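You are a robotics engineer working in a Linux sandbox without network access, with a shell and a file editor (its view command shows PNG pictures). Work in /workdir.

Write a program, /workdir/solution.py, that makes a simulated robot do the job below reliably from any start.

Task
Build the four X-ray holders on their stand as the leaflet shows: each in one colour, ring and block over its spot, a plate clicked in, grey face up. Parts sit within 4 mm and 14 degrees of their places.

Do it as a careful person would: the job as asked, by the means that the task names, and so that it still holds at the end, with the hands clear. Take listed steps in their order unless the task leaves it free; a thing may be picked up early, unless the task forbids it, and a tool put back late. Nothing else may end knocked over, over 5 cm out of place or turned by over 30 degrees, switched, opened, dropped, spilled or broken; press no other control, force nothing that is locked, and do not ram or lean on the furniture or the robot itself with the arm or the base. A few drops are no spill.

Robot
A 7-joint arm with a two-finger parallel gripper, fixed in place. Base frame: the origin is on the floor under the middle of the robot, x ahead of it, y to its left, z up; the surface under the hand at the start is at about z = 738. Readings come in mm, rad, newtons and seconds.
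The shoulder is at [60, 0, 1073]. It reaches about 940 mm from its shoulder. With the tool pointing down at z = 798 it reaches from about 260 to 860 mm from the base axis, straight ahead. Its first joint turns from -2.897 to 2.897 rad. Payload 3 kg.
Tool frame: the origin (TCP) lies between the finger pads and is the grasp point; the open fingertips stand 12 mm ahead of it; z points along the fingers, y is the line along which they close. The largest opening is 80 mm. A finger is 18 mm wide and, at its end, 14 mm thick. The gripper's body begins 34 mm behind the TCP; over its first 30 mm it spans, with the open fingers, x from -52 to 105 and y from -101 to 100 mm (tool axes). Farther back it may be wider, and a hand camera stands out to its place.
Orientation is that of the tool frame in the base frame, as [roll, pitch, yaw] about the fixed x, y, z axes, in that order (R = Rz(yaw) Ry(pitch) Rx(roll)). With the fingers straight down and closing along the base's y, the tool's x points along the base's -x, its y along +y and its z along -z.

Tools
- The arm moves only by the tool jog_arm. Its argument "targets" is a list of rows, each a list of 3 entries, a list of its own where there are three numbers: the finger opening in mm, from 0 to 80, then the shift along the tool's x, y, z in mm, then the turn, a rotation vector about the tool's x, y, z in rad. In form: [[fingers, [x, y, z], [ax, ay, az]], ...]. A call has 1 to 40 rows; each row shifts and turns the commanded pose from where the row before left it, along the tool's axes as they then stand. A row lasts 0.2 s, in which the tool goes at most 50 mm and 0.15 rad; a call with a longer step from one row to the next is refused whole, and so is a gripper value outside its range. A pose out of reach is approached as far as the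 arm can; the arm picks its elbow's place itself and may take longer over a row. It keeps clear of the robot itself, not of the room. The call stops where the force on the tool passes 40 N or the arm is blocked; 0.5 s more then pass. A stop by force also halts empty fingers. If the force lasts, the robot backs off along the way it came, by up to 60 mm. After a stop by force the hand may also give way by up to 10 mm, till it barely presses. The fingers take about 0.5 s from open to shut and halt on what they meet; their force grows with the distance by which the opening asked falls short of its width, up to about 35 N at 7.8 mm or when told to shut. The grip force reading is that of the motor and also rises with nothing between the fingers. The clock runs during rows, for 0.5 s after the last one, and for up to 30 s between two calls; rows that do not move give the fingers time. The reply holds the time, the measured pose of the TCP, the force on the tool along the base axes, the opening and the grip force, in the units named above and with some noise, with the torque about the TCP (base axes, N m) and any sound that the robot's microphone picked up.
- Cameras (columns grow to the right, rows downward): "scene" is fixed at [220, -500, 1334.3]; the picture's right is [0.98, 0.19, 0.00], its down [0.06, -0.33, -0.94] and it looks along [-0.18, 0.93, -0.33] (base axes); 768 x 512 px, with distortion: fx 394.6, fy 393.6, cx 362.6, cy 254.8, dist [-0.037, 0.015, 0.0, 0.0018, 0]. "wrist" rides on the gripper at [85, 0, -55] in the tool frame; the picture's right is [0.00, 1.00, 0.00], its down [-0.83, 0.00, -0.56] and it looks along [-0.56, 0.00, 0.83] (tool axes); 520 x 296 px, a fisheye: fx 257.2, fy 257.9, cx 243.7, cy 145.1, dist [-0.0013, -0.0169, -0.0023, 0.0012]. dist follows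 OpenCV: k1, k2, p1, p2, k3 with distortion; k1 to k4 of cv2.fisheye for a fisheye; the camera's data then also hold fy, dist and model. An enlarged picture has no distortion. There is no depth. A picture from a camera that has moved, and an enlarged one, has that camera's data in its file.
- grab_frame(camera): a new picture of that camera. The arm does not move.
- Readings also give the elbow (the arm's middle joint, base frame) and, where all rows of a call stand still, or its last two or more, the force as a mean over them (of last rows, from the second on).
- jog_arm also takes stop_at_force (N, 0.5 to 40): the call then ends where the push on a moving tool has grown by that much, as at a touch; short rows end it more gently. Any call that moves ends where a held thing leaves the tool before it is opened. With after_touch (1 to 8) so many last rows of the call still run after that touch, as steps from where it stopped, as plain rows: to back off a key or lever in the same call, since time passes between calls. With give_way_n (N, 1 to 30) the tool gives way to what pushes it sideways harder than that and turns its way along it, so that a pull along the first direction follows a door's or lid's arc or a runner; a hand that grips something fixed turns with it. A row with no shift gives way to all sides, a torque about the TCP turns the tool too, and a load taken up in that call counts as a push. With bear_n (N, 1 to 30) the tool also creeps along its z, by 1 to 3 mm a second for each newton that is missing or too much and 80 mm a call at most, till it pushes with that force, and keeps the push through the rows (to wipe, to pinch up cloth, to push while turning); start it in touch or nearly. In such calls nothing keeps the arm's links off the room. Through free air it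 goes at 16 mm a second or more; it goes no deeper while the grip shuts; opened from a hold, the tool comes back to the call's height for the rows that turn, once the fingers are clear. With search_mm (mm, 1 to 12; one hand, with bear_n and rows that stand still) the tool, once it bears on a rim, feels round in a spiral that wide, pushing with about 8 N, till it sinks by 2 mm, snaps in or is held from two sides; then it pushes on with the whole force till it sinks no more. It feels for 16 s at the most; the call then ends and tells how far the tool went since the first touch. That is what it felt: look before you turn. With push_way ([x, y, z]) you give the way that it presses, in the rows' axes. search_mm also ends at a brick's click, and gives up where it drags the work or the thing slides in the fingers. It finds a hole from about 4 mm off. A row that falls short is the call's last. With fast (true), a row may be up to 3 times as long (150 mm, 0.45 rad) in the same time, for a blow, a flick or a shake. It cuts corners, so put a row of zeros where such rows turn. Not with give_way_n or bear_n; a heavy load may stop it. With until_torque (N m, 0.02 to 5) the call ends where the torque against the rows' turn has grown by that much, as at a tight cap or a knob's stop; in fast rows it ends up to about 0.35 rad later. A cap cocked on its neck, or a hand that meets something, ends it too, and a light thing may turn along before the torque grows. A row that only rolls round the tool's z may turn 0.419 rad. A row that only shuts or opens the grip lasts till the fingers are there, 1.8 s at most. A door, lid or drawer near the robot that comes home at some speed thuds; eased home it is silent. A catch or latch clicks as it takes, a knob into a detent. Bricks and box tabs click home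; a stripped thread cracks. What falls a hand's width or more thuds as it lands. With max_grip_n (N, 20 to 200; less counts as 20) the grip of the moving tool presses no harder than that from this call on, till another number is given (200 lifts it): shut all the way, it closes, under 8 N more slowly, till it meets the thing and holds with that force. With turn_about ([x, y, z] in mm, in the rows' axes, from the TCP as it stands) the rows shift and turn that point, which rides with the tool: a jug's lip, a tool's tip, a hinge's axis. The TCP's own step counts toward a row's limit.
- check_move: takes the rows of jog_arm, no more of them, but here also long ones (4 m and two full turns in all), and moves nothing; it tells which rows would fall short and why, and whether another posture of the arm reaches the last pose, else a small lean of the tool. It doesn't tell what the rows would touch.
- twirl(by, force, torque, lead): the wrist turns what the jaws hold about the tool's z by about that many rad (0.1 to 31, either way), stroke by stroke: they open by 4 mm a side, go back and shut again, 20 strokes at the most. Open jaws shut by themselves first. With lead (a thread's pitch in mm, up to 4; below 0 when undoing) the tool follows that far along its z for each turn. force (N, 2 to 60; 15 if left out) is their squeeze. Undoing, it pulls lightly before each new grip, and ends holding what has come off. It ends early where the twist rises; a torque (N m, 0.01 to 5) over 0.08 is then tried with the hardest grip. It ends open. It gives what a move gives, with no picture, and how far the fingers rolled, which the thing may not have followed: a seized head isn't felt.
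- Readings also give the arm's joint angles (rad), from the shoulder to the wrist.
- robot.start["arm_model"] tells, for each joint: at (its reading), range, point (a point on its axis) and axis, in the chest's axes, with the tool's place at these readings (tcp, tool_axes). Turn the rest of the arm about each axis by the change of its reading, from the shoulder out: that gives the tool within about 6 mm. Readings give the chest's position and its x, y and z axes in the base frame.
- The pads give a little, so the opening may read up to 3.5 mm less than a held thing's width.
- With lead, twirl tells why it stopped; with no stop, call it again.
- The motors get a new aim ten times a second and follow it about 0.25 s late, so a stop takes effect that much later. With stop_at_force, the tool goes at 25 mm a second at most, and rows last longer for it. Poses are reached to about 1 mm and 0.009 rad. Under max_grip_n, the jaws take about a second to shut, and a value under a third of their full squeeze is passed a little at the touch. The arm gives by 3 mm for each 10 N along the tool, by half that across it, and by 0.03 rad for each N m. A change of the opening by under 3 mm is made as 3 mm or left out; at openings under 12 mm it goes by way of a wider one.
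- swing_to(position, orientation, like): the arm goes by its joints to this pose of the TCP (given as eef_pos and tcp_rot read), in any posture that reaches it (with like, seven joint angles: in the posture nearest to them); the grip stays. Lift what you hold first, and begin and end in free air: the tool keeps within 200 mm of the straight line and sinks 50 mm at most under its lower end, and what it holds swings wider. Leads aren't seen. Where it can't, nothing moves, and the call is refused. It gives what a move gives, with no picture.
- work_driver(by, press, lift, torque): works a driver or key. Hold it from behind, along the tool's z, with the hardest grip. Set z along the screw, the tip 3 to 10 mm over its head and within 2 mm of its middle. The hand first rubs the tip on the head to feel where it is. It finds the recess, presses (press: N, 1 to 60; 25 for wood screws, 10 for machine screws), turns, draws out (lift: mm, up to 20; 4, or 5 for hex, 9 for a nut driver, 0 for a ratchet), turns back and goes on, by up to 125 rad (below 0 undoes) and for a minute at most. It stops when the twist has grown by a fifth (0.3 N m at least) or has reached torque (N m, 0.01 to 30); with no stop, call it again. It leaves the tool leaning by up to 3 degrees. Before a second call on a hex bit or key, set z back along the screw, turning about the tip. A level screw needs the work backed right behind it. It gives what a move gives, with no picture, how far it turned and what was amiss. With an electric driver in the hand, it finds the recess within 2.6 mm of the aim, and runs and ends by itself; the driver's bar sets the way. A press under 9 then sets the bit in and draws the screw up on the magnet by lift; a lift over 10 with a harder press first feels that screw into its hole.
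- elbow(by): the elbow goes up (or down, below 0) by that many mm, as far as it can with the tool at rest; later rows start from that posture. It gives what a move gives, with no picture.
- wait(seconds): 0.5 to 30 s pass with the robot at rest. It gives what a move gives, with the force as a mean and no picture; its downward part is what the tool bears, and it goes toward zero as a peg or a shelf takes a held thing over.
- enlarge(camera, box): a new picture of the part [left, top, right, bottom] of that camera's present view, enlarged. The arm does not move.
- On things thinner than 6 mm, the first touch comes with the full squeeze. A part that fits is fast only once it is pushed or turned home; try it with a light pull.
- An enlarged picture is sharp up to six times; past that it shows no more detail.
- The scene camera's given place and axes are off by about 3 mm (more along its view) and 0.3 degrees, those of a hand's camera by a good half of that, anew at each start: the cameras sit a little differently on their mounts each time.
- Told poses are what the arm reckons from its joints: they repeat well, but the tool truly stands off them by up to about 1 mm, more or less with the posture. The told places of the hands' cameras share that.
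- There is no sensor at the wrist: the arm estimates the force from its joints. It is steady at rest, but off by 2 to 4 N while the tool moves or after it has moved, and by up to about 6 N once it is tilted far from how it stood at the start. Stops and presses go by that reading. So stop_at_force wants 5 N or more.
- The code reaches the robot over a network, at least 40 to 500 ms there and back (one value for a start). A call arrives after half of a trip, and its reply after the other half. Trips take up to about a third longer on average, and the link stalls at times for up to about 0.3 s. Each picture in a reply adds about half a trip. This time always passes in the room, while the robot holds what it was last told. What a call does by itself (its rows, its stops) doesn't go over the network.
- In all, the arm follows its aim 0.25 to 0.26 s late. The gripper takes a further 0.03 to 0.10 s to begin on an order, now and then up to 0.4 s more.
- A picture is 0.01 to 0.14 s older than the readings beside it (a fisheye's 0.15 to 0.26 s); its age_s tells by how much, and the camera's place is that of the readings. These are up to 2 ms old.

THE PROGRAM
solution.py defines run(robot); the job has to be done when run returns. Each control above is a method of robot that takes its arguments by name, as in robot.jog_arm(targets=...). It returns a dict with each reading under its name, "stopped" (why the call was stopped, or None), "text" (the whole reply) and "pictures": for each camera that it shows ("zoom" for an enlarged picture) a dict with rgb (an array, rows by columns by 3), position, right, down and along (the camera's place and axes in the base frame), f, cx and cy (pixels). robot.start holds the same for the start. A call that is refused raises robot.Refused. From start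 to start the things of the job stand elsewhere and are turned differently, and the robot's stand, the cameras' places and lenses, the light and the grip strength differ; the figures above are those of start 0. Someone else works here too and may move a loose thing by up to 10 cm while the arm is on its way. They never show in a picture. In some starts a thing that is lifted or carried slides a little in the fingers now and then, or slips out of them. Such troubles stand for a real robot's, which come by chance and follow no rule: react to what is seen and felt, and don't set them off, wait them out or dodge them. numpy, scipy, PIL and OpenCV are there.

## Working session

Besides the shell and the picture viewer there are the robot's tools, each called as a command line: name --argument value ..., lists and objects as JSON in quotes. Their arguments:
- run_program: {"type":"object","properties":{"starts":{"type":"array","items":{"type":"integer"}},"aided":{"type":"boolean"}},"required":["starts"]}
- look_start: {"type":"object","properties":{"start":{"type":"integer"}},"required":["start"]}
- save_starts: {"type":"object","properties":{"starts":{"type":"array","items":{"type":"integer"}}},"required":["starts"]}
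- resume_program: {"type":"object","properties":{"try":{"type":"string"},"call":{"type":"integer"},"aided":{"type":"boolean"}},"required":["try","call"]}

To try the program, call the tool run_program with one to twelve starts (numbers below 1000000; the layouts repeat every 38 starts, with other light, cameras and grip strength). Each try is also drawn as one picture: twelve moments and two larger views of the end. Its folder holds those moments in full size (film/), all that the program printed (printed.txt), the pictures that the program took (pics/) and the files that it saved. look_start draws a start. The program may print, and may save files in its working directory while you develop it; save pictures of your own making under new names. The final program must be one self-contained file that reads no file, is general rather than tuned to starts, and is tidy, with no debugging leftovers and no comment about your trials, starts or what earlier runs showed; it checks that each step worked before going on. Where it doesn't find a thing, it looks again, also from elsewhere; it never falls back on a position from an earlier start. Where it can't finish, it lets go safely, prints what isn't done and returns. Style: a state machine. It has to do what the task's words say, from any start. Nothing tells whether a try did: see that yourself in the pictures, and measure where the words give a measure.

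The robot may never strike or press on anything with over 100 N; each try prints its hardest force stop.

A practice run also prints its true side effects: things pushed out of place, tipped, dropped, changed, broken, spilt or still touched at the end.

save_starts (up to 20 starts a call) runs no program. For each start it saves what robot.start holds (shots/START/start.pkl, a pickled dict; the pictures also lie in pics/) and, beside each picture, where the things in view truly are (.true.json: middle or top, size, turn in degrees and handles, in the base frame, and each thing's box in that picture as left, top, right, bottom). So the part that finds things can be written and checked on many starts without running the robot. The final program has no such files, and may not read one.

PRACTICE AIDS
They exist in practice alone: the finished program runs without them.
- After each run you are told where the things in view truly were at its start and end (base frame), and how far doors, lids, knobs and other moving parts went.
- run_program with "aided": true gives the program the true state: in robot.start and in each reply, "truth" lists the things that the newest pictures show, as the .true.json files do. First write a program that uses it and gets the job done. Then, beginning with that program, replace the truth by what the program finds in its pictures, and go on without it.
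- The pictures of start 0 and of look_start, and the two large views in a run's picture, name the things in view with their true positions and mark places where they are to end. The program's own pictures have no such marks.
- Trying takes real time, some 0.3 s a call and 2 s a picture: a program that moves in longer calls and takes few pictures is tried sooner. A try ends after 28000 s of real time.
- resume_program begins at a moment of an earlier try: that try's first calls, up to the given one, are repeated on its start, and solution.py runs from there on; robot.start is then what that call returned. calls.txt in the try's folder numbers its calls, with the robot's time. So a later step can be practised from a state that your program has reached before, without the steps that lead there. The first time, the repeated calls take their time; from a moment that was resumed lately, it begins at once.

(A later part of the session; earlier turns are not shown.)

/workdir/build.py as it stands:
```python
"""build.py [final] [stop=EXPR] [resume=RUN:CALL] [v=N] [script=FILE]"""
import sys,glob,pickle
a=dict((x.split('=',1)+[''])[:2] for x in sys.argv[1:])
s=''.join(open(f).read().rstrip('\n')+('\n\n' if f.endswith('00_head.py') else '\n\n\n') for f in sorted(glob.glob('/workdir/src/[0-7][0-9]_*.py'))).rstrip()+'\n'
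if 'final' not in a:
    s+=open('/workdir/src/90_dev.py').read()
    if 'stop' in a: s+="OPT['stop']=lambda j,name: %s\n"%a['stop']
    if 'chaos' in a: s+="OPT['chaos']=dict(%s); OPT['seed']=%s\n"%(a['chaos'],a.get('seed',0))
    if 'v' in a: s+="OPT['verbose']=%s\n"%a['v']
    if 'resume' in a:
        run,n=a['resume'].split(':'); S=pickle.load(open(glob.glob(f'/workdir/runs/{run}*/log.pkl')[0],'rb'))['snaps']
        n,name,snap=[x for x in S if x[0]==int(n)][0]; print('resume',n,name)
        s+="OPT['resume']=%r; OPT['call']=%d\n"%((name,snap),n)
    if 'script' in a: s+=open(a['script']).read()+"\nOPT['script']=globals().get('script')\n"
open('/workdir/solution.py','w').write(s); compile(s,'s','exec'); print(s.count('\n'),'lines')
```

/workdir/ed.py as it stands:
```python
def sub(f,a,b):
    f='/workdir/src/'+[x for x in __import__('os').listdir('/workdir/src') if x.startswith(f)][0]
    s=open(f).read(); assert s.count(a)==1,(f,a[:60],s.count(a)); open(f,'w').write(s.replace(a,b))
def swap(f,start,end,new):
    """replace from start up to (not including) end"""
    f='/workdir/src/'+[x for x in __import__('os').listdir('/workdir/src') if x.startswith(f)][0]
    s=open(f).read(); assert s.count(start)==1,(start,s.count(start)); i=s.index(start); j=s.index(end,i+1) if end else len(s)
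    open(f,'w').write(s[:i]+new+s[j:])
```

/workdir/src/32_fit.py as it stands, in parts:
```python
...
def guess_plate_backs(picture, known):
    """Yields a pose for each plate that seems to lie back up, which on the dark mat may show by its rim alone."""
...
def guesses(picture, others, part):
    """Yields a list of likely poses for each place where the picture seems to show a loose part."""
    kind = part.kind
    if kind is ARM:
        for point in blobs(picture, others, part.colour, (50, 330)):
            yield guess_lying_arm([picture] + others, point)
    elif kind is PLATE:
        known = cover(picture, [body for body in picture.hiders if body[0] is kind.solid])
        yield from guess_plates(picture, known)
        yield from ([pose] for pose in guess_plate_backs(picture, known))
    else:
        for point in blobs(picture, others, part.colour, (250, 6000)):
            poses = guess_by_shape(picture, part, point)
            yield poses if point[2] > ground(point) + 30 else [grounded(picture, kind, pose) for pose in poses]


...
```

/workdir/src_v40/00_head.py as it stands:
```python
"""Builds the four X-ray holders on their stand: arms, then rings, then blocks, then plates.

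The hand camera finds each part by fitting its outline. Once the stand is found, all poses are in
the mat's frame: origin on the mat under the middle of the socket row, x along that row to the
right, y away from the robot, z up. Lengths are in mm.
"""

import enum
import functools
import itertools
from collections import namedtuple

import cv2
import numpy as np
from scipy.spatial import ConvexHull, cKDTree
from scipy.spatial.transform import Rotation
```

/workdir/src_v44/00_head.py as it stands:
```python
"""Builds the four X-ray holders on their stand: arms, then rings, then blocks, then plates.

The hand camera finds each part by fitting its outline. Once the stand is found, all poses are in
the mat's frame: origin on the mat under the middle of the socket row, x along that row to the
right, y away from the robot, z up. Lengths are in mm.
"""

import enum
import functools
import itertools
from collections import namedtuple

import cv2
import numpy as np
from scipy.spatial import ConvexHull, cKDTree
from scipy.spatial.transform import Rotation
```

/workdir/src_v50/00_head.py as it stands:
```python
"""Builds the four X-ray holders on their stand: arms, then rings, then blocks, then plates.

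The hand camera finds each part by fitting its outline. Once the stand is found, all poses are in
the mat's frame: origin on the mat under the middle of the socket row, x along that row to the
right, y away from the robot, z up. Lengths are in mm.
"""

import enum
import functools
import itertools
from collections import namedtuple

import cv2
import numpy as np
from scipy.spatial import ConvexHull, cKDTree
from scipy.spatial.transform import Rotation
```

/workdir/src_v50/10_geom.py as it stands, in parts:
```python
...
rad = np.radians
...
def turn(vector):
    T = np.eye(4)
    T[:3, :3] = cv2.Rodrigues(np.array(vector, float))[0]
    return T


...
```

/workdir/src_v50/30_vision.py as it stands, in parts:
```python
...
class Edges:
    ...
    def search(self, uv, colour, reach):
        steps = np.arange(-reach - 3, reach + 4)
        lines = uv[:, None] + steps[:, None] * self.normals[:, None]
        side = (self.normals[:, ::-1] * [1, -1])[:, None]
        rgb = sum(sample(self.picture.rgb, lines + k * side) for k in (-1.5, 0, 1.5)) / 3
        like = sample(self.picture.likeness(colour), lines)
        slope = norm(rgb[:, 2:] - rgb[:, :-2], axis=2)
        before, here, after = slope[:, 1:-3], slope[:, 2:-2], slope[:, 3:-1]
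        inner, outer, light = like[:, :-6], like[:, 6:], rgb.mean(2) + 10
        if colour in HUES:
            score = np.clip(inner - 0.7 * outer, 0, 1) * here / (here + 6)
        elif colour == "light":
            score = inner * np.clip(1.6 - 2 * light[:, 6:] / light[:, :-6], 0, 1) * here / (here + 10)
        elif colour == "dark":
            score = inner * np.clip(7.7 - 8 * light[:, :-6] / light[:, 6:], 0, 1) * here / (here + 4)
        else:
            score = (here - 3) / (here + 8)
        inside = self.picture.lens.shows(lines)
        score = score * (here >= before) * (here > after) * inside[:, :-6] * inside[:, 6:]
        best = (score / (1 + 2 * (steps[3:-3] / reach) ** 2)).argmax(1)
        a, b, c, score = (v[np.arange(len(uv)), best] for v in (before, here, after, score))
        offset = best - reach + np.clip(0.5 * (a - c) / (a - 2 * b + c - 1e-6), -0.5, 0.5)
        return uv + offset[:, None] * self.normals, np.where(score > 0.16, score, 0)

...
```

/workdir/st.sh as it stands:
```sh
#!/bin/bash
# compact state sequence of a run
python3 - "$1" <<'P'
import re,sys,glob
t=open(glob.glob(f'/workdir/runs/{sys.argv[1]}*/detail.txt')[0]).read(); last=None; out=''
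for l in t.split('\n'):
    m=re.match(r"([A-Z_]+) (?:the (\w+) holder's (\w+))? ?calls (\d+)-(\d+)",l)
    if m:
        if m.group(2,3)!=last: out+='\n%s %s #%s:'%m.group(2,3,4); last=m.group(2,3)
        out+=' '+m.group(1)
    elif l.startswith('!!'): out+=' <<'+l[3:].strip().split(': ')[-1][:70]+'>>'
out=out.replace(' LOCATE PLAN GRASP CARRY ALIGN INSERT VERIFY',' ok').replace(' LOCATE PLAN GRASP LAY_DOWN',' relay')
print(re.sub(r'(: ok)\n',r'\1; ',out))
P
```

View /workdir/tmp/a.png

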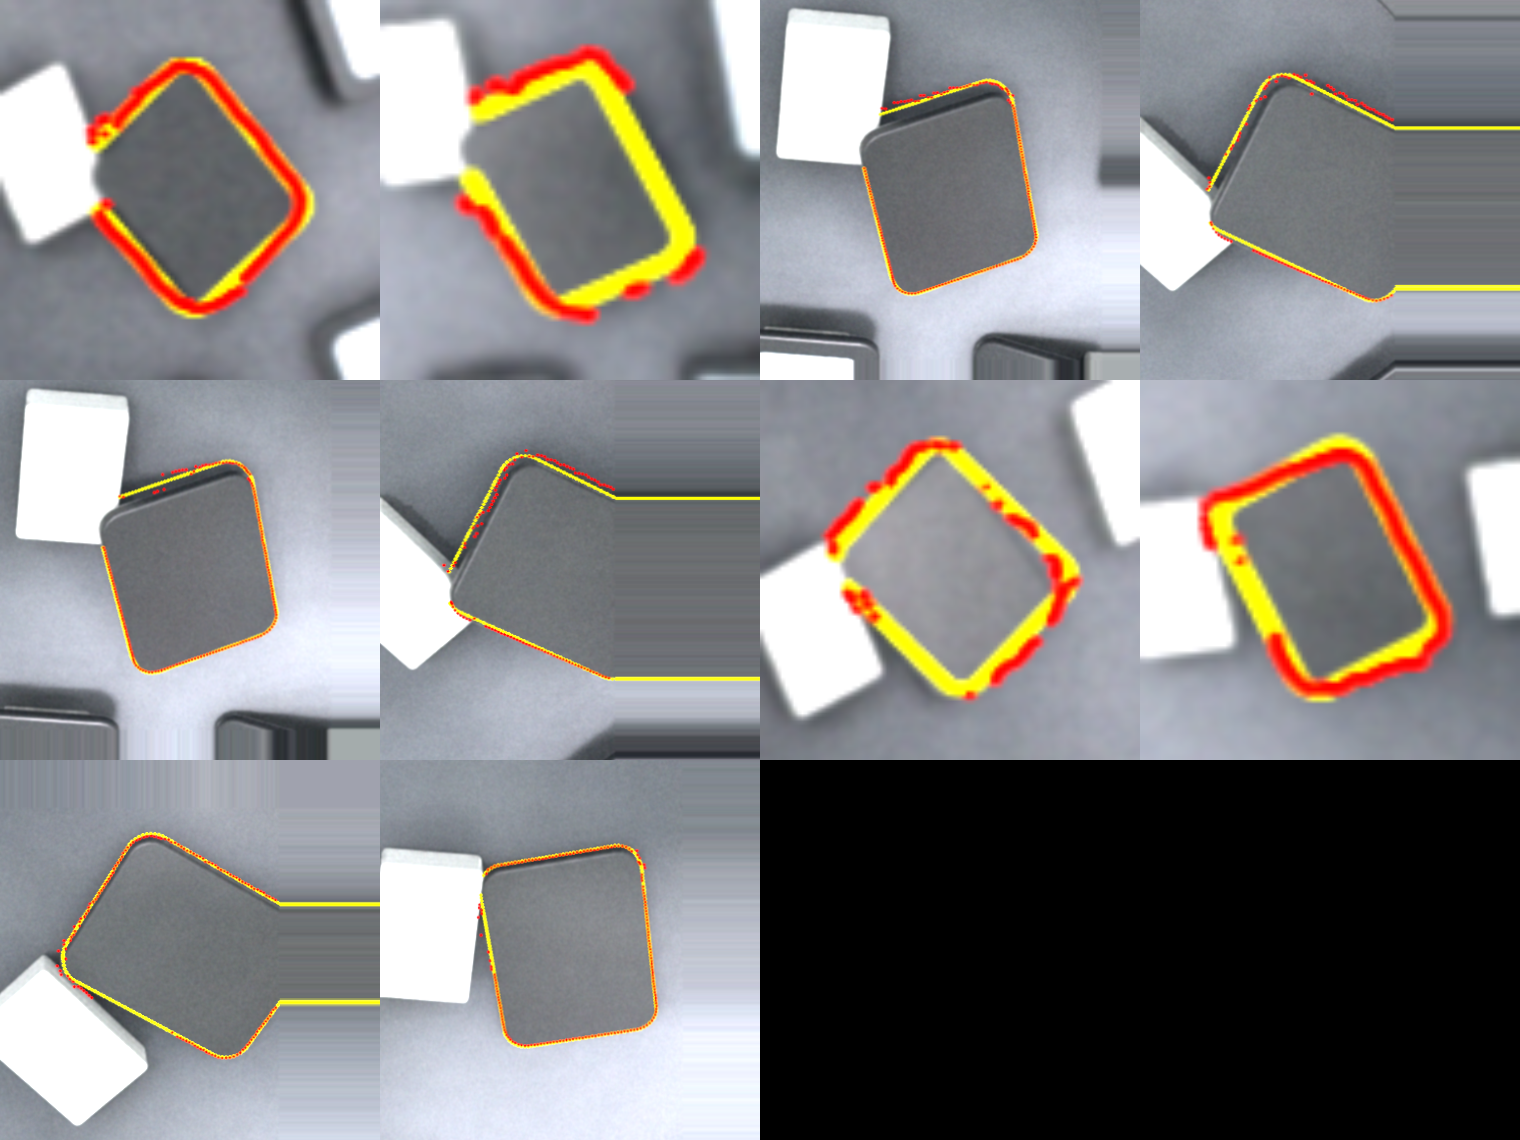

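```bash
cd /workdir && export OMP_NUM_THREADS=1 OPENBLAS_NUM_THREADS=1; rm -rf src_v52; cp -r src src_v52; cat > tmp/e.py <<'E'
from ed import *
sub('30','''            score = inner * np.clip(7.7 - 8 * light[:, :-6] / light[:, 6:], 0, 1) * here / (here + 4)
''','''            contrast = np.log(light[:, 6:] / light[:, :-6])
            score = inner * np.clip(8 * np.abs(contrast) - 0.3, 0, 1) * (contrast > -0.6) * here / (here + 4)
''')
sub('32','''        yield from ([pose] for pose in guess_plate_backs(picture, known))
''','''        for pose in guess_plate_backs(picture, known):
            yield [pose] + [pose @ turn(axis * rad(15)) for axis in (X, -X, Y, -Y)]
''')
E
./py tmp/e.py; ./py tmp/d2.py
```

```text
[193, 194, 195] 1 [0. 0. 0.] 0.91 [  89.1 -191.5    5. ] 180 -> 0.68 n370 [  89.3 -191.6    5.4] 180
[193, 194, 195] 1 [1. 0. 0.] 0.86 [  88.7 -189.8    5.4] 166 -> 0.65 n414 [  89.2 -190.1    7. ] 167
[193, 194, 195] 1 [-1. -0. -0.] 0.87 [  89.3 -191.8    4.9] 166 -> 0.55 n367 [  89.4 -192.     5.1] 166
[193, 194, 195] 1 [0. 1. 0.] 0.84 [  89.3 -191.9    4.9] 166 -> 0.46 n363 [  89.4 -192.1    5. ] 166
[193, 194, 195] 1 [-0. -1. -0.] 0.83 [  87.1 -191.4    4.5] 165 -> 0.52 n400 [  87.5 -191.5    5.3] 164
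[193, 194, 195] 2 [0. 0. 0.] 0.64 [  88.3 -189.8    5.8] 180 -> 0.69 n371 [  89.2 -191.4    5.5] 180
[193, 194, 195] 2 [1. 0. 0.] 0.42 [  88.2 -190.7    5.3] 166 -> 0.65 n414 [  89.2 -190.2    6.8] 167
[193, 194, 195] 2 [-1. -0. -0.] 0.61 [  88.3 -189.9    5.7] 166 -> 0.56 n370 [  89.3 -191.2    4.9] 166
[193, 194, 195] 2 [0. 1. 0.] 0.52 [  86.9 -190.2    5.3] 166 -> 0.58 n372 [  88.3 -190.     3.4] 166
[193, 194, 195] 2 [-0. -1. -0.] 0.65 [  88.4 -189.7    5.8] 166 -> 0.62 n403 [  88.2 -191.5    6.5] 165
[199, 198] 0 [0. 0. 0.] 0.82 [  88.1 -191.     1.8] 179 -> 0.72 n311 [  87.5 -189.     3.8] 175
[199, 198] 0 [1. 0. 0.] 0.66 [  87.6 -189.5    2.4] 169 -> 0.77 n324 [  87.6 -189.4    4.1] 170
[199, 198] 0 [-1. -0. -0.] 0.75 [  87.7 -190.     2.2] 167 -> 0.63 n300 [  87.9 -190.4    3.1] 168
[199, 198] 0 [0. 1. 0.] 0.68 [  88.7 -192.6    5.4] 166 -> 0.53 n302 [  87.3 -188.6    3.1] 170
[199, 198] 0 [-0. -1. -0.] 0.93 [  87.8 -191.     3.6] 165 -> 0.96 n343 [  87.6 -190.5    5.3] 165
[201, 200] 0 [0. 0. 0.] 0.80 [  88.  -190.9    1.9] 180 -> 0.63 n293 [  88.6 -192.2    5.1] 177
[201, 200] 0 [1. 0. 0.] 0.65 [  87.5 -189.4    2.5] 169 -> 0.81 n311 [  87.7 -189.7    5.2] 170
[201, 200] 0 [-1. -0. -0.] 0.77 [  87.6 -189.7    2.2] 168 -> 0.63 n290 [  87.8 -190.4    3.4] 169
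[201, 200] 0 [0. 1. 0.] 0.66 [  88.5 -192.     5.2] 167 -> 0.56 n291 [  87.6 -189.4    3.7] 169
[201, 200] 0 [-0. -1. -0.] 0.88 [  87.7 -190.7    3.8] 166 -> 0.96 n336 [  87.6 -190.5    5.7] 165
[360, 361, 362] 1 [0. 0. 0.] 0.59 [  83.4 -208.     5.4] 180 -> 0.56 n415 [  83.  -208.     4.1] 180
[360, 361, 362] 1 [1. 0. 0.] 0.62 [  83.4 -208.9    5.3] 166 -> 0.40 n415 [  83.5 -209.     5.4] 166
[360, 361, 362] 1 [-1. -0. -0.] 0.55 [  83.5 -208.     5.4] 166 -> 0.46 n409 [  83.4 -208.     5.1] 166
[360, 361, 362] 1 [0. 1. 0.] 0.58 [  83.3 -208.     5.5] 166 -> 0.52 n407 [  83.4 -208.     5.8] 166
[360, 361, 362] 1 [-0. -1. -0.] 0.63 [  84.2 -207.8    5.2] 166 -> 0.50 n415 [  84.5 -207.8    6.1] 165
[360, 361, 362] 2 [0. 0. 0.] 0.67 [  82.4 -209.1    4.7] 180 -> 0.57 n413 [  82.8 -208.     3.4] 180
[360, 361, 362] 2 [1. 0. 0.] 0.45 [  83.5 -207.3    5.2] 166 -> 0.45 n412 [  83.5 -208.2    5.3] 166
[360, 361, 362] 2 [-1. -0. -0.] 0.69 [  82.3 -208.9    4.7] 166 -> 0.57 n404 [  82.8 -208.4    3.9] 166
[360, 361, 362] 2 [0. 1. 0.] 0.40 [  83.6 -208.3    4.9] 166 -> 0.46 n405 [  83.4 -208.1    5.5] 166
[360, 361, 362] 2 [-0. -1. -0.] 0.66 [  82.6 -209.     4.7] 166 -> 0.55 n410 [  83.7 -207.6    2.8] 165
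[367, 368] 1 [0. 0. 0.] 0.93 [  84.4 -208.6    1.5] 179 -> 0.91 n358 [  84.2 -208.     0.4] 179
[367, 368] 1 [1. 0. 0.] 0.83 [  86.  -211.7    7.6] 175 -> 0.91 n355 [  84.3 -208.2    0.8] 179
[367, 368] 1 [-1. -0. -0.] 0.59 [  85.6 -212.1    2.8] 166 -> 0.92 n363 [  84.1 -207.9    0. ] 179
[367, 368] 1 [0. 1. 0.] 0.63 [  84.8 -209.1    3.2] 167 -> 0.78 n353 [  84.5 -208.4    2.4] 171
[367, 368] 1 [-0. -1. -0.] 0.63 [  84.7 -210.     4.8] 166 -> 0.82 n369 [  84.  -208.     0.3] 172
```

View /workdir/tmp/a.png

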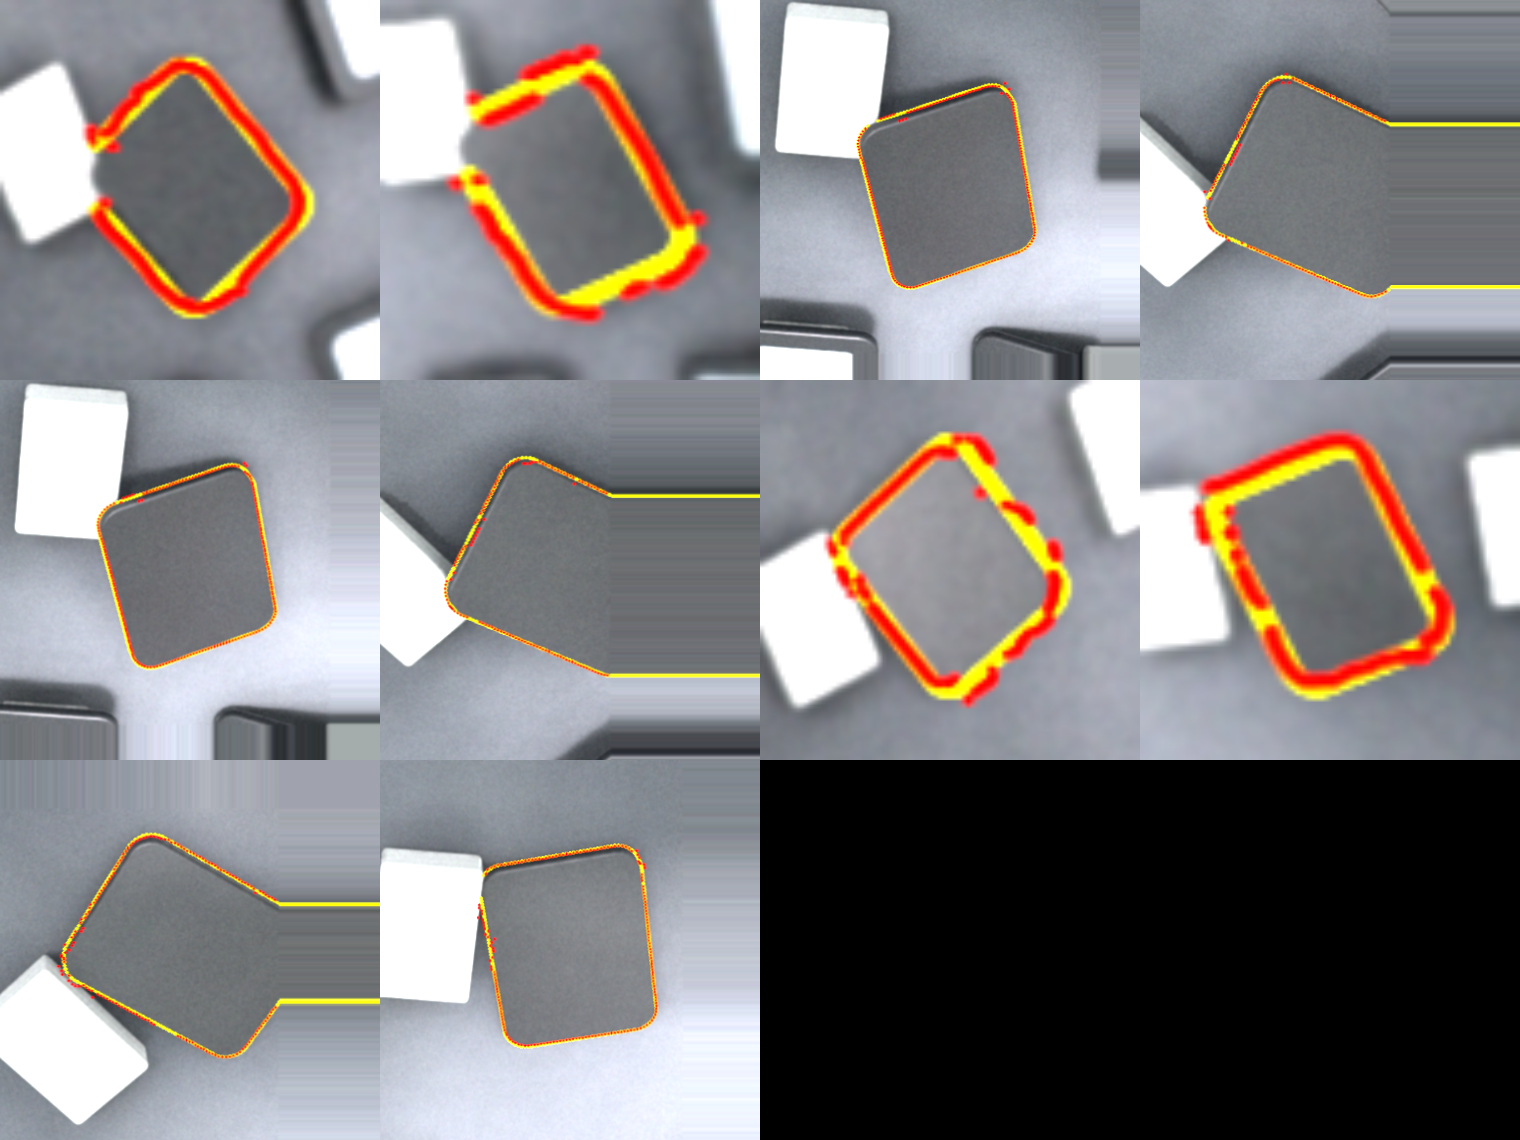

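```bash
cd /workdir && export OMP_NUM_THREADS=1 OPENBLAS_NUM_THREADS=1; cp tmp/ev1.txt tmp/ev1_old.txt; cp tmp/ev2.txt tmp/ev2_old.txt; R=$(ls -d runs/0{24,26,29,3,4,50}*/detail.txt | cut -d/ -f2); (./py tmp/ev.py SURVEY $R > tmp/ev1.txt 2>&1 &) ; (./py tmp/ev.py LOCATE $R > tmp/ev2.txt 2>&1 &); python3 build.py resume=050_start155:904
```

```text
resume 904 CHOOSE
2000 lines
```

resume_program --try "050_start155" --call 904 --aided true

```text
start 155: the program ran to its end; ended at 2765 s after 596 calls; force stops 1, the hardest at 62 N; side effects: none; picture: runs/053_start155/film.png
truly, at the start (base frame, mm): teal collared arm middle [390.0, 490.0, 813.0], turned -32.0 degrees; teal aiming ring middle [669.0, 449.0, 759.0], turned -32.0 degrees; teal holder block middle [722.0, 291.0, 756.0], turned -7.0 degrees; orange collared arm middle [350.0, 427.0, 813.0], turned -32.0 degrees; orange aiming ring middle [239.0, 720.0, 759.0], turned -32.0 degrees; orange holder block middle [559.0, 277.0, 756.0], turned -31.0 degrees; purple collared arm middle [335.0, 525.0, 813.0], turned -32.0 degrees; purple aiming ring middle [838.0, 392.0, 749.0], turned -177.0 degrees; purple holder block middle [252.0, 562.0, 774.0], turned -32.0 degrees; green collared arm middle [295.0, 461.0, 813.0], turned -32.0 degrees; green aiming ring middle [317.0, 671.0, 759.0], turned -32.0 degrees; green holder block middle [139.0, 593.0, 756.0], turned -166.0 degrees; sleeved plate middle [466.0, 442.0, 761.0], turned -32.0 degrees; sleeved plate middle [423.0, 375.0, 761.0], turned -32.0 degrees; sleeved plate middle [529.0, 402.0, 761.0], turned -32.0 degrees; sleeved plate middle [487.0, 335.0, 761.0], turned -32.0 degrees
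truly, at the end (base frame, mm): teal collared arm middle [404.0, 638.0, 827.0], turned -32.0 degrees; teal aiming ring middle [387.0, 613.0, 825.0], turned -32.0 degrees; teal holder block middle [388.0, 615.0, 885.0], turned -32.0 degrees; orange collared arm middle [470.0, 597.0, 827.0], turned -32.0 degrees; orange aiming ring middle [453.0, 571.0, 825.0], turned -32.0 degrees; orange holder block middle [455.0, 573.0, 885.0], turned -32.0 degrees; purple collared arm middle [536.0, 555.0, 827.0], turned -32.0 degrees; purple aiming ring middle [520.0, 529.0, 825.0], turned -32.0 degrees; purple holder block middle [521.0, 531.0, 885.0], turned -32.0 degrees; green collared arm middle [602.0, 514.0, 827.0], turned -32.0 degrees; green aiming ring middle [586.0, 488.0, 825.0], turned -32.0 degrees; green holder block middle [588.0, 489.0, 885.0], turned -32.0 degrees; sleeved plate middle [449.0, 565.0, 900.0], turned -32.0 degrees; sleeved plate middle [383.0, 607.0, 900.0], turned -32.0 degrees; sleeved plate middle [583.0, 481.0, 900.0], turned -32.0 degrees; sleeved plate middle [516.0, 523.0, 900.0], turned -32.0 degrees
GRASP, the purple holder's plate: it has moved
GRASP, the purple holder's plate: it has moved
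GRASP, the purple holder's plate: it has moved
CARRY, the green holder's plate: a swing was cut short (the held thing left the tool; the commanded pose is now the measured one)
LAY_DOWN, the green holder's plate: it does not lie in the fingers as it should
GRASP, the green holder's plate: it does not lie in the fingers as it should
All four holders are built.
```

```bash
cd /workdir; ./st.sh 053_start155 | cut -c1-900; grep -B7 "it has moved" runs/053_start155/detail.txt | cut -c1-170; wc -l tmp/ev[12].txt; for k in 1 2; do diff <(sed 's/ [0-9]*s$//' tmp/ev${k}_old.txt) <(sed 's/ [0-9]*s$//' tmp/ev$k.txt) | grep '^>' | cut -c1-210; done
```

```text
orange plate #905: LOCATE SURVEY
teal plate #926: ok; purple plate #963: relay relay LOCATE PLAN GRASP <<it has moved>> RECOVER LOCATE PLAN GRASP <<it has moved>> RECOVER LOCATE PLAN GRASP <<it has moved>> RECOVER LOCATE SURVEY
green plate #1063: LOCATE PLAN GRASP CARRY <<a swing was cut short (the held thing left the tool; the commanded pos>> RECOVER LAY_DOWN <<it does not lie in the fingers as it should>> RECOVER LOCATE SURVEY SEARCH
orange plate #1108: LOCATE PLAN SHOVE LOCATE PLAN SHOVE LOCATE PLAN SHOVE LOCATE PLAN SHOVE
green plate #1161: LOCATE PLAN GRASP <<it does not lie in the fingers as it should>> RECOVER relay LOCATE PLAN GRASP CARRY ALIGN INSERT ALIGN INSERT ALIGN INSERT ALIGN INSERT ALIGN INSERT ALIGN INSERT LAY_DOWN
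purple plate #1339: LOCATE PLAN SHOVE ok
green plate #1396: ok; orange plate #1434: ok; green plate #1475: INSPECT PARK <<All four holders are built.>>
LOCATE the purple holder's plate calls 1008-1015 t1999 cpu 0.3
    fit light plate pics [24, 23] x1 share 1.00 n308 [ 168.52 -232.71   21.57] r[ 59.8 -75.6 -81.1]
    TRUTH [ 169.2 -232.7   21.8] tilt 86 mine [ 168.5 -232.7   21.4]
PLAN the purple holder's plate calls 1015-1015 t1999 cpu 0.5
    pick cost 26.6 opening 47 tilt 48 pad [0.  2.3 2.6] dir [ 0.   -0.67 -0.74] tumble True skew [0. 0. 0.]
GRASP the purple holder's plate calls 1015-1018 t2005 cpu 0.1
    fit light plate pics [25] x2 share 0.00 n0 [ 168.53 -232.71   21.44] r[ 62.5 -78.9 -78.9]
!! GRASP, the purple holder's plate: it has moved
--
LOCATE the purple holder's plate calls 1020-1026 t2016 cpu 0.2
    fit light plate pics [27, 26] x1 share 1.00 n154 [ 168.45 -232.93   21.52] r[ 59.9 -75.6 -81.1]
    TRUTH [ 169.2 -232.7   21.8] tilt 86 mine [ 168.4 -232.9   21.4]
PLAN the purple holder's plate calls 1026-1026 t2016 cpu 0.5
    pick cost 26.6 opening 47 tilt 48 pad [0.  2.3 2.6] dir [ 0.   -0.67 -0.74] tumble True skew [0. 0. 0.]
GRASP the purple holder's plate calls 1026-1029 t2021 cpu 0.1
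    fit light plate pics [28] x2 share 0.00 n0 [ 168.45 -232.93   21.44] r[ 62.5 -78.9 -78.9]
!! GRASP, the purple holder's plate: it has moved
--
LOCATE the purple holder's plate calls 1031-1037 t2032 cpu 0.2
    fit light plate pics [30, 29] x1 share 1.00 n154 [ 168.46 -232.9    21.44] r[ 60.  -75.6 -81.1]
    TRUTH [ 169.2 -232.7   21.8] tilt 86 mine [ 168.5 -232.9   21.4]
PLAN the purple holder's plate calls 1037-1037 t2032 cpu 0.5
    pick cost 26.6 opening 47 tilt 48 pad [0.  2.3 2.6] dir [ 0.   -0.67 -0.74] tumble True skew [0. 0. 0.]
GRASP the purple holder's plate calls 1037-1040 t2038 cpu 0.1
    fit light plate pics [31] x2 share 0.00 n0 [ 168.47 -232.9    21.44] r[ 62.5 -78.9 -78.9]
!! GRASP, the purple holder's plate: it has moved
   30 tmp/ev1.txt
  287 tmp/ev2.txt
  317 total
> 026_start10 826 S | S | [ -91. -160.    3.] t179 0.87 n416  TRUE [ -90. -159.    1.] t180
> 050_start155 904 S | S | [  60. -130.    7.] t18 1.00 n308 | [  89. -191.    5.] t180 0.69 n371  TRUE [  61. -130.    7.] t20
> 050_start155 953 S | S | [  60. -130.    7.] t19 1.00 n308 | [  89. -192.    6.] t180 0.64 n369  TRUE [  61. -130.    7.] t20
> 050_start155 986 [  -3. -143.    2.] t1 1.00 n454 | S | [  60. -130.    7.] t18 1.00 n308 | [  89. -192.    6.] t180 0.65 n369  TRUE [  -3. -143.    2.] t0
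> 050_start155 1083 S | [  60. -130.    7.] t19 1.00 n308 | [  89. -192.    5.] t180 0.67 n369  TRUE 
> 050_start155 1149 [  89. -154.    6.] t11 1.00 n308 | [  89. -193.   10.] t180 0.63 n396 | [  42. -132.    8.] t1 0.51 n308  TRUE [  90. -153.    6.] t10
> 050_start155 1450 [  50. -174.    2.] t0 1.00 n308 | [  85. -208.    7.] t164 0.66 n416 | [ 113. -212.    8.] t1 0.60 n239  TRUE 
> 050_start155 1654 [  83. -208.    3.] t180 0.57 n413 | -  TRUE 
> 050_start155 1716 [  84. -208.    2.] t165 0.56 n412 | -  TRUE 
> 050_start156 669 S | S | [ 104. -182.    6.] t13 1.00 n308 | [92. 36. 18.] t120 0.74 n190  TRUE 
> 024_start4 930 [ 189. -232.    1.] t178 0.88 n416  TRUE [ 190. -232.    1.] t180
> 026_start10 841 [ -91. -159.    2.] t176 0.94 n416  TRUE [ -90. -159.    1.] t180
> 050_start155 925 [  88. -190.    6.] t165 0.96 n336  TRUE 
> 050_start155 936 [  87. -190.    5.] t167 0.89 n384  TRUE 
> 050_start155 1098 [  88. -190.    5.] t166 0.97 n332  TRUE 
> 050_start155 1109 [  88. -191.    6.] t165 0.97 n332  TRUE 
> 050_start155 1120 [  88. -193.    7.] t164 0.79 n409  TRUE 
> 050_start155 1675 [  84. -208.    0.] t179 0.93 n363  TRUE 
> 050_start155 1687 [  84. -208.    1.] t179 0.95 n359  TRUE 
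> 050_start155 1699 [  84. -208.    0.] t179 0.95 n375  TRUE 
> 050_start155 1737 [  84. -208.    0.] t179 0.91 n357  TRUE 
```

```bash
cd /workdir && awk '/^LOCATE the green holder.s plate calls 1161/,/^LOCATE the purple holder.s plate calls 1339/' runs/053_start155/detail.txt | cut -c1-175 | head -90
```

```text
LOCATE the green holder's plate calls 1161-1167 t2287 cpu 0.8
    fit dark plate pics [60, 59] x3 share 0.90 n375 [ 85.44 -96.03   0.69] r[ -2.8 174.    1.6]
    fit light plate pics [60, 59] x1 share 0.81 n81 [ 116.84 -133.68    7.5 ] r[-0.3 -0.6  0. ]
    fit dark plate pics [60] x5 share 0.94 n189 [ 85.52 -94.49   0.08] r[   2.6 -179.2   -4.3]
    TRUTH [ 85.7 -96.2   1.8] tilt 180 mine [ 85.4 -96.    3.3]
PLAN the green holder's plate calls 1167-1167 t2287 cpu 2.6
    pick cost 537.7 opening 38 tilt 26 pad [  0.    4.1 -10.6] dir [0.   0.41 0.91] tumble True skew [0. 0. 0.]
    #1172 jog_arm t2299.4 at [ 83.4 -95.6  17.6] F[-1.  -0.3  3.4] w37.8 stopped in row 5: the force on the tool changed by as much as was asked; the commanded pose now lies o
GRASP the green holder's plate calls 1167-1174 t2303 cpu 0.1
    fit dark plate pics [61] x2 share 0.78 n173 [ 84.89 -97.13   1.65] r[ -2.8 174.1   1.6]
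!! GRASP, the green holder's plate: it does not lie in the fingers as it should
RECOVER the green holder's plate calls 1174-1176 t2305 cpu 0.0
LOCATE the green holder's plate calls 1176-1183 t2315 cpu 0.8
    fit dark plate pics [63, 62] x2 share 0.93 n386 [100.16 -94.02   0.11] r[ -5.2 178.6  -1. ]
    fit light plate pics [63, 62] x1 share 0.44 n180 [ 116.78 -133.36    7.19] r[ 0.  -0.6  0. ]
    fit dark plate pics [63] x5 share 0.97 n187 [100.13 -93.76   0.1 ] r[   5.2 -178.8   -1.8]
    TRUTH [100.4 -95.2   1.8] tilt 180 mine [100.2 -94.    1.8]
PLAN the green holder's plate calls 1183-1183 t2315 cpu 0.9
    pick cost 493.7 opening 47 tilt 23 pad [  0.   -7.9 -10.6] dir [0.   0.41 0.91] tumble True skew [0. 0. 0.]
GRASP the green holder's plate calls 1183-1190 t2328 cpu 0.1
    fit dark plate pics [64] x1 share 0.89 n181 [100.45 -94.7    1.45] r[ -5.2 178.6  -0.6]
LAY_DOWN the green holder's plate calls 1190-1199 t2344 cpu 0.4
    fit dark plate pics [65] x1 share 1.00 n146 [100.05 -94.51  35.58] r[ -5.1 179.   -0.7]
LOCATE the green holder's plate calls 1199-1212 t2363 cpu 1.4
    fit light plate pics [67, 66] x2 share 1.00 n290 [-146.99 -238.54    1.62] r[ 0.  -0.  61.1]
    fit light plate pics [66] x16 share 1.00 n154 [-146.96 -238.54    1.57] r[ 0.1 -0.  61.1]
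    fit light plate pics [69, 68] x1 share 1.00 n308 [-146.9  -238.54    1.32] r[-0.2 -0.  61.1]
    TRUTH [-146.6 -237.7    1.8] tilt 0 mine [-146.9 -238.5    1.5]
PLAN the green holder's plate calls 1212-1212 t2363 cpu 0.3
    pick cost 28.4 opening 42 tilt 0 pad [0. 7. 7.] dir [ 0.  0. -1.] tumble False skew [0. 0. 0.]
GRASP the green holder's plate calls 1212-1219 t2375 cpu 0.1
    fit light plate pics [70] x1 share 1.00 n154 [-146.95 -238.46    1.51] r[-0.   0.  61.1]
CARRY the green holder's plate calls 1219-1222 t2381 cpu 0.2
ALIGN the green holder's plate calls 1222-1229 t2387 cpu 0.2
    fit light plate pics [71] x1 share 1.00 n154 [116.4  -38.28 176.54] r[2.2 0.3 0.2]
    fit green block pics [71] x1 share 0.98 n131 [116.67  -0.82 116.58] r[ 2.2  0.  -0. ]
    fit light plate pics [72] x1 share 1.00 n154 [116.21 -38.16 163.06] r[2.3 0.2 0.2]
    fit green block pics [72] x1 share 0.96 n82 [116.47  -0.61 116.54] r[ 2.2 -0.  -0. ]
    held vs grasp [-0.08 -0.47 -0.69] r[0.1 0.1 0. ] seat [116.42 -37.91 149.73] r[ 2.2 -0.  -0. ] now [116.79 -37.58 156.83] r[2.1 0.2 0.2]
    TRUTH [117.2 -37.4 156.8] tilt 2 mine [116.8 -37.6 156.8]
    #1230 jog_arm t2388.8 at [116.8 -30.3 163.4] F[1.7 0.5 7.5] w32.2  
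    #1231 jog_arm t2389.9 at [117.2 -30.1 163.1] F[ 1.8  0.4 11.3] w32.2  
    #1232 jog_arm t2391.0 at [117.8 -30.1 162.9] F[ 1.7 -0.4 14.6] w32.2  
    #1233 jog_arm t2392.2 at [117.6 -29.7 162.7] F[ 2.1 -1.7 18.2] w32.2  
    #1234 jog_arm t2393.3 at [117.8 -29.  162.5] F[ 2.1 -2.4 21. ] w32.2  
    #1235 jog_arm t2394.4 at [118.1 -29.  162.2] F[ 1.7 -3.1 25.6] w32.2  
    #1236 jog_arm t2395.5 at [118.3 -28.9 162. ] F[ 2.  -3.9 28.7] w32.2  
    #1237 jog_arm t2396.7 at [118.3 -28.7 162.5] F[ 1.6 -4.9 32. ] w32.2  
    #1238 jog_arm t2397.9 at [116.9 -30.5 163.5] F[1.  2.  3.9] w32.2  
    #1239 jog_arm t2399.1 at [116.6 -30.4 176.4] F[0.3 2.2 0.4] w32.2  
INSERT the green holder's plate calls 1229-1239 t2399 cpu 0.0
ALIGN the green holder's plate calls 1239-1245 t2405 cpu 0.1
    fit light plate pics [73] x1 share 1.00 n154 [116.52 -37.73 165.12] r[2.3 0.2 0.2]
    fit green block pics [73] x1 share 0.95 n86 [116.64  -0.15 116.53] r[ 2.1  0.  -0. ]
    held vs grasp [-0.07 -0.46 -0.71] r[0.1 0.1 0. ] seat [116.62 -37.39 149.79] r[ 2.1  0.  -0. ] now [116.68 -37.75 156.61] r[2.2 0.2 0.3]
    TRUTH [117.2 -37.4 156.8] tilt 2 mine [116.7 -37.7 156.6]
    #1246 jog_arm t2406.7 at [116.9 -29.9 163.9] F[1.2 0.2 2.4] w32.2 stopped in row 4: the force on the tool changed by as much as was asked; the commanded pose now lies on t
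    #1247 jog_arm t2407.8 at [117.  -29.5 163.8] F[ 1.1 -0.6  6.5] w32.2  
    #1248 jog_arm t2408.9 at [117.1 -28.8 163.6] F[ 1.  -1.4  9.1] w32.2  
    #1249 jog_arm t2410.0 at [117.3 -28.8 163.5] F[ 0.9 -1.9 12.1] w32.2  
    #1250 jog_arm t2411.1 at [117.1 -28.3 163.4] F[ 1.5 -3.3 16.7] w32.2  
    #1251 jog_arm t2412.3 at [117.5 -28.8 163.3] F[ 1.2 -3.6 19.8] w32.2  
    #1252 jog_arm t2413.4 at [117.3 -28.4 163.2] F[ 1.6 -5.  24.4] w32.2  
    #1253 jog_arm t2414.5 at [117.7 -28.1 163.4] F[ 1.4 -6.1 27.6] w32.2  
    #1254 jog_arm t2415.6 at [117.7 -27.6 163.4] F[ 1.3 -7.7 32. ] w32.2  
    #1255 jog_arm t2416.7 at [116.9 -29.5 163.8] F[2.1 0.1 2.7] w32.2  
    #1256 jog_arm t2417.8 at [117.5 -30.6 175.9] F[ 0.5 -0.8  0.3] w32.2  
INSERT the green holder's plate calls 1245-1256 t2418 cpu 0.0
ALIGN the green holder's plate calls 1256-1262 t2424 cpu 0.1
    fit light plate pics [74] x1 share 1.00 n154 [117.3  -37.48 164.78] r[2.5 0.2 0.2]
    fit green block pics [74] x1 share 1.00 n86 [116.49  -0.26 116.48] r[ 2.2 -0.  -0.1]
    held vs grasp [-0.07 -0.45 -0.69] r[0.  0.1 0. ] seat [116.42 -37.57 149.68] r[ 2.2 -0.  -0.1] now [116.07 -36.53 156.99] r[2.4 0.2 0.2]
    TRUTH [116.6 -36.5 156.8] tilt 2 mine [116.1 -36.5 157. ]
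    #1263 jog_arm t2425.5 at [116.3 -28.4 164.1] F[0.7 0.6 2.8] w32.2 stopped in row 4: the force on the tool changed by as much as was asked; the commanded pose now lies on t
    #1264 jog_arm t2426.6 at [116.5 -28.4 163.9] F[0.6 0.  6.2] w32.2  
    #1265 jog_arm t2427.7 at [116.7 -28.  163.8] F[ 0.5 -0.8  9.5] w32.2  
    #1266 jog_arm t2428.8 at [116.3 -28.4 163.6] F[ 1.2 -1.3 14.5] w32.2  
    #1267 jog_arm t2430.0 at [116.7 -28.1 163.6] F[ 0.6 -2.1 17.1] w32.2  
    #1268 jog_arm t2431.1 at [117.  -27.8 163.6] F[ 0.4 -3.5 21.6] w32.2  
    #1269 jog_arm t2432.2 at [117.1 -27.4 163.5] F[ 0.8 -4.5 24.8] w32.2  
    #1270 jog_arm t2433.3 at [117.  -27.7 163.4] F[ 0.9 -4.5 28. ] w32.2  
    #1271 jog_arm t2434.4 at [117.2 -27.3 163.3] F[ 1.  -6.2 33.1] w32.2  
    #1272 jog_arm t2435.5 at [115.9 -28.8 163.8] F[1.5 0.6 4.4] w32.2  
    #1273 jog_arm t2436.6 at [115.7 -29.9 175.2] F[ 2.7  1.8 -0.1] w32.2  
INSERT the green holder's plate calls 1262-1273 t2437 cpu 0.0
ALIGN the green holder's plate calls 1273-1279 t2443 cpu 0.1
    fit light plate pics [75] x1 share 1.00 n154 [115.53 -36.96 163.98] r[2.3 0.2 0.2]
    fit green block pics [75] x1 share 0.96 n85 [116.21  -0.13 116.45] r[ 2.2 -0.1 -0.2]
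    held vs grasp [-0.08 -0.44 -0.68] r[0.  0.1 0. ] seat [116.07 -37.45 149.62] r[ 2.2 -0.1 -0.2] now [116.17 -38.04 156.33] r[2.2 0.2 0.2]
    TRUTH [116.3 -37.9 155.8] tilt 2 mine [116.2 -38.  156.3]
```

```bash
cd /workdir && awk '/^LOCATE the orange holder.s plate calls 1472/,/^LOCATE the green holder.s plate calls 1648/' runs/050_start155/detail.txt | cut -c1-175 | head -42
```

```text
LOCATE the orange holder's plate calls 1472-1478 t2832 cpu 0.2
    fit light plate pics [338, 337] x1 share 1.00 n308 [  50.24 -173.54    1.02] r[  0.   -0.  -16.4]
    TRUTH [  50.6 -173.8    1.8] tilt 0 mine [  50.2 -173.5    1.5]
PLAN the orange holder's plate calls 1478-1478 t2832 cpu 0.4
    pick cost 24.3 opening 47 tilt 0 pad [0. 7. 7.] dir [ 0.  0. -1.] tumble False skew [0. 0. 0.]
GRASP the orange holder's plate calls 1478-1485 t2844 cpu 0.1
    fit light plate pics [339] x1 share 1.00 n130 [  50.07 -173.65    1.44] r[ -0.    0.  -16.4]
CARRY the orange holder's plate calls 1485-1488 t2849 cpu 0.1
ALIGN the orange holder's plate calls 1488-1495 t2856 cpu 0.2
    fit light plate pics [340] x1 share 1.00 n154 [-40.56 -38.01 176.76] r[ 2.1 -0.2 -0.1]
    fit orange block pics [340] x1 share 0.98 n131 [-39.22  -0.65 116.58] r[ 2.1 -0.3  0. ]
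    fit light plate pics [341] x1 share 1.00 n154 [-39.17 -38.15 162.74] r[ 2.1 -0.2 -0. ]
    fit orange block pics [341] x1 share 1.00 n80 [-39.17  -0.56 116.53] r[ 2.2 -0.2 -0. ]
    held vs grasp [-0.08 -0.38 -0.52] r[0.1 0.1 0.1] seat [-39.32 -37.87 149.7 ] r[ 2.2 -0.2 -0. ] now [-39.33 -37.96 156.91] r[ 2.1 -0.3 -0. ]
    TRUTH [-39.6 -38.  156.8] tilt 2 mine [-39.3 -38.  156.9]
    #1496 jog_arm t2857.4 at [-39.4 -30.  164. ] F[-0.2  1.2  1. ] w32.2 stopped in row 4: the force on the tool changed by as much as was asked; the commanded pose now lies o
    #1497 jog_arm t2858.5 at [-39.5 -29.5 163.8] F[-0.2  0.6  5.1] w32.2  
    #1498 jog_arm t2859.6 at [-39.3 -29.7 163.6] F[-0.1 -0.3  8.4] w32.2  
    #1499 jog_arm t2860.7 at [-39.4 -29.8 163.5] F[-0.2 -0.7 11.2] w32.2  
    #1500 jog_arm t2861.8 at [-39.5 -29.2 163.4] F[-0.3 -1.7 16. ] w32.2  
    #1501 jog_arm t2862.9 at [-39.7 -28.5 163.5] F[-0.4 -3.2 19.6] w32.2  
    #1502 jog_arm t2864.1 at [-39.3 -28.3 163.4] F[-0.4 -4.1 24.2] w32.2  
    #1503 jog_arm t2865.2 at [-39.4 -28.1 163.4] F[-0.3 -4.9 27.4] w32.2  
    #1504 jog_arm t2866.4 at [-39.  -28.1 163.3] F[-0.6 -5.2 31.9] w32.2  
    #1505 jog_arm t2867.5 at [-38.8 -30.4 163.7] F[1.5 1.6 2.1] w32.2  
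    #1506 jog_arm t2868.7 at [-38.8 -31.4 174.5] F[ 2.2  2.2 -0.8] w32.2  
INSERT the orange holder's plate calls 1495-1506 t2869 cpu 0.0
ALIGN the orange holder's plate calls 1506-1512 t2875 cpu 0.1
    fit light plate pics [342] x1 share 1.00 n154 [-38.88 -38.3  163.73] r[ 2.  -0.2 -0.1]
    fit orange block pics [342] x1 share 0.96 n82 [-38.82  -0.38 116.49] r[ 2.2 -0.2  0.1]
    held vs grasp [-0.05 -0.35 -0.6 ] r[0.1 0.1 0.1] seat [-38.87 -37.7  149.66] r[ 2.2 -0.2  0.1] now [-38.59 -37.25 156.74] r[ 2.  -0.2 -0.1]
    TRUTH [-37.9 -36.9 156.8] tilt 2 mine [-38.6 -37.3 156.7]
    #1513 jog_arm t2876.3 at [-38.3 -30.2 163.9] F[ 0.8 -0.2  2.7] w32.2 stopped in row 4: the force on the tool changed by as much as was asked; the commanded pose now lies o
    #1514 jog_arm t2877.4 at [-38.3 -30.1 163.8] F[ 0.7 -1.1  6.4] w32.2  
    #1515 jog_arm t2878.5 at [-38.3 -29.6 163.7] F[ 0.6 -1.7  9.8] w32.2  
    #1516 jog_arm t2879.6 at [-38.7 -28.9 163.7] F[ 0.5 -3.1 14.6] w32.2  
    #1517 jog_arm t2880.7 at [-38.7 -28.7 163.6] F[ 0.5 -3.7 17.8] w32.2  
    #1518 jog_arm t2881.8 at [-38.9 -29.1 163.4] F[ 0.9 -4.  20.7] w32.2  
    #1519 jog_arm t2882.9 at [-39.1 -28.6 163.4] F[ 0.9 -4.9 25.4] w32.2  
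    #1520 jog_arm t2884.0 at [-38.5 -28.5 163.3] F[ 0.6 -5.5 28.6] w32.2  
    #1521 jog_arm t2885.1 at [-38.4 -27.5 163.2] F[ 1.  -6.8 33.4] w32.2  
    #1522 jog_arm t2886.2 at [-39.  -29.6 163.7] F[0.7 0.8 3.8] w32.2  
```

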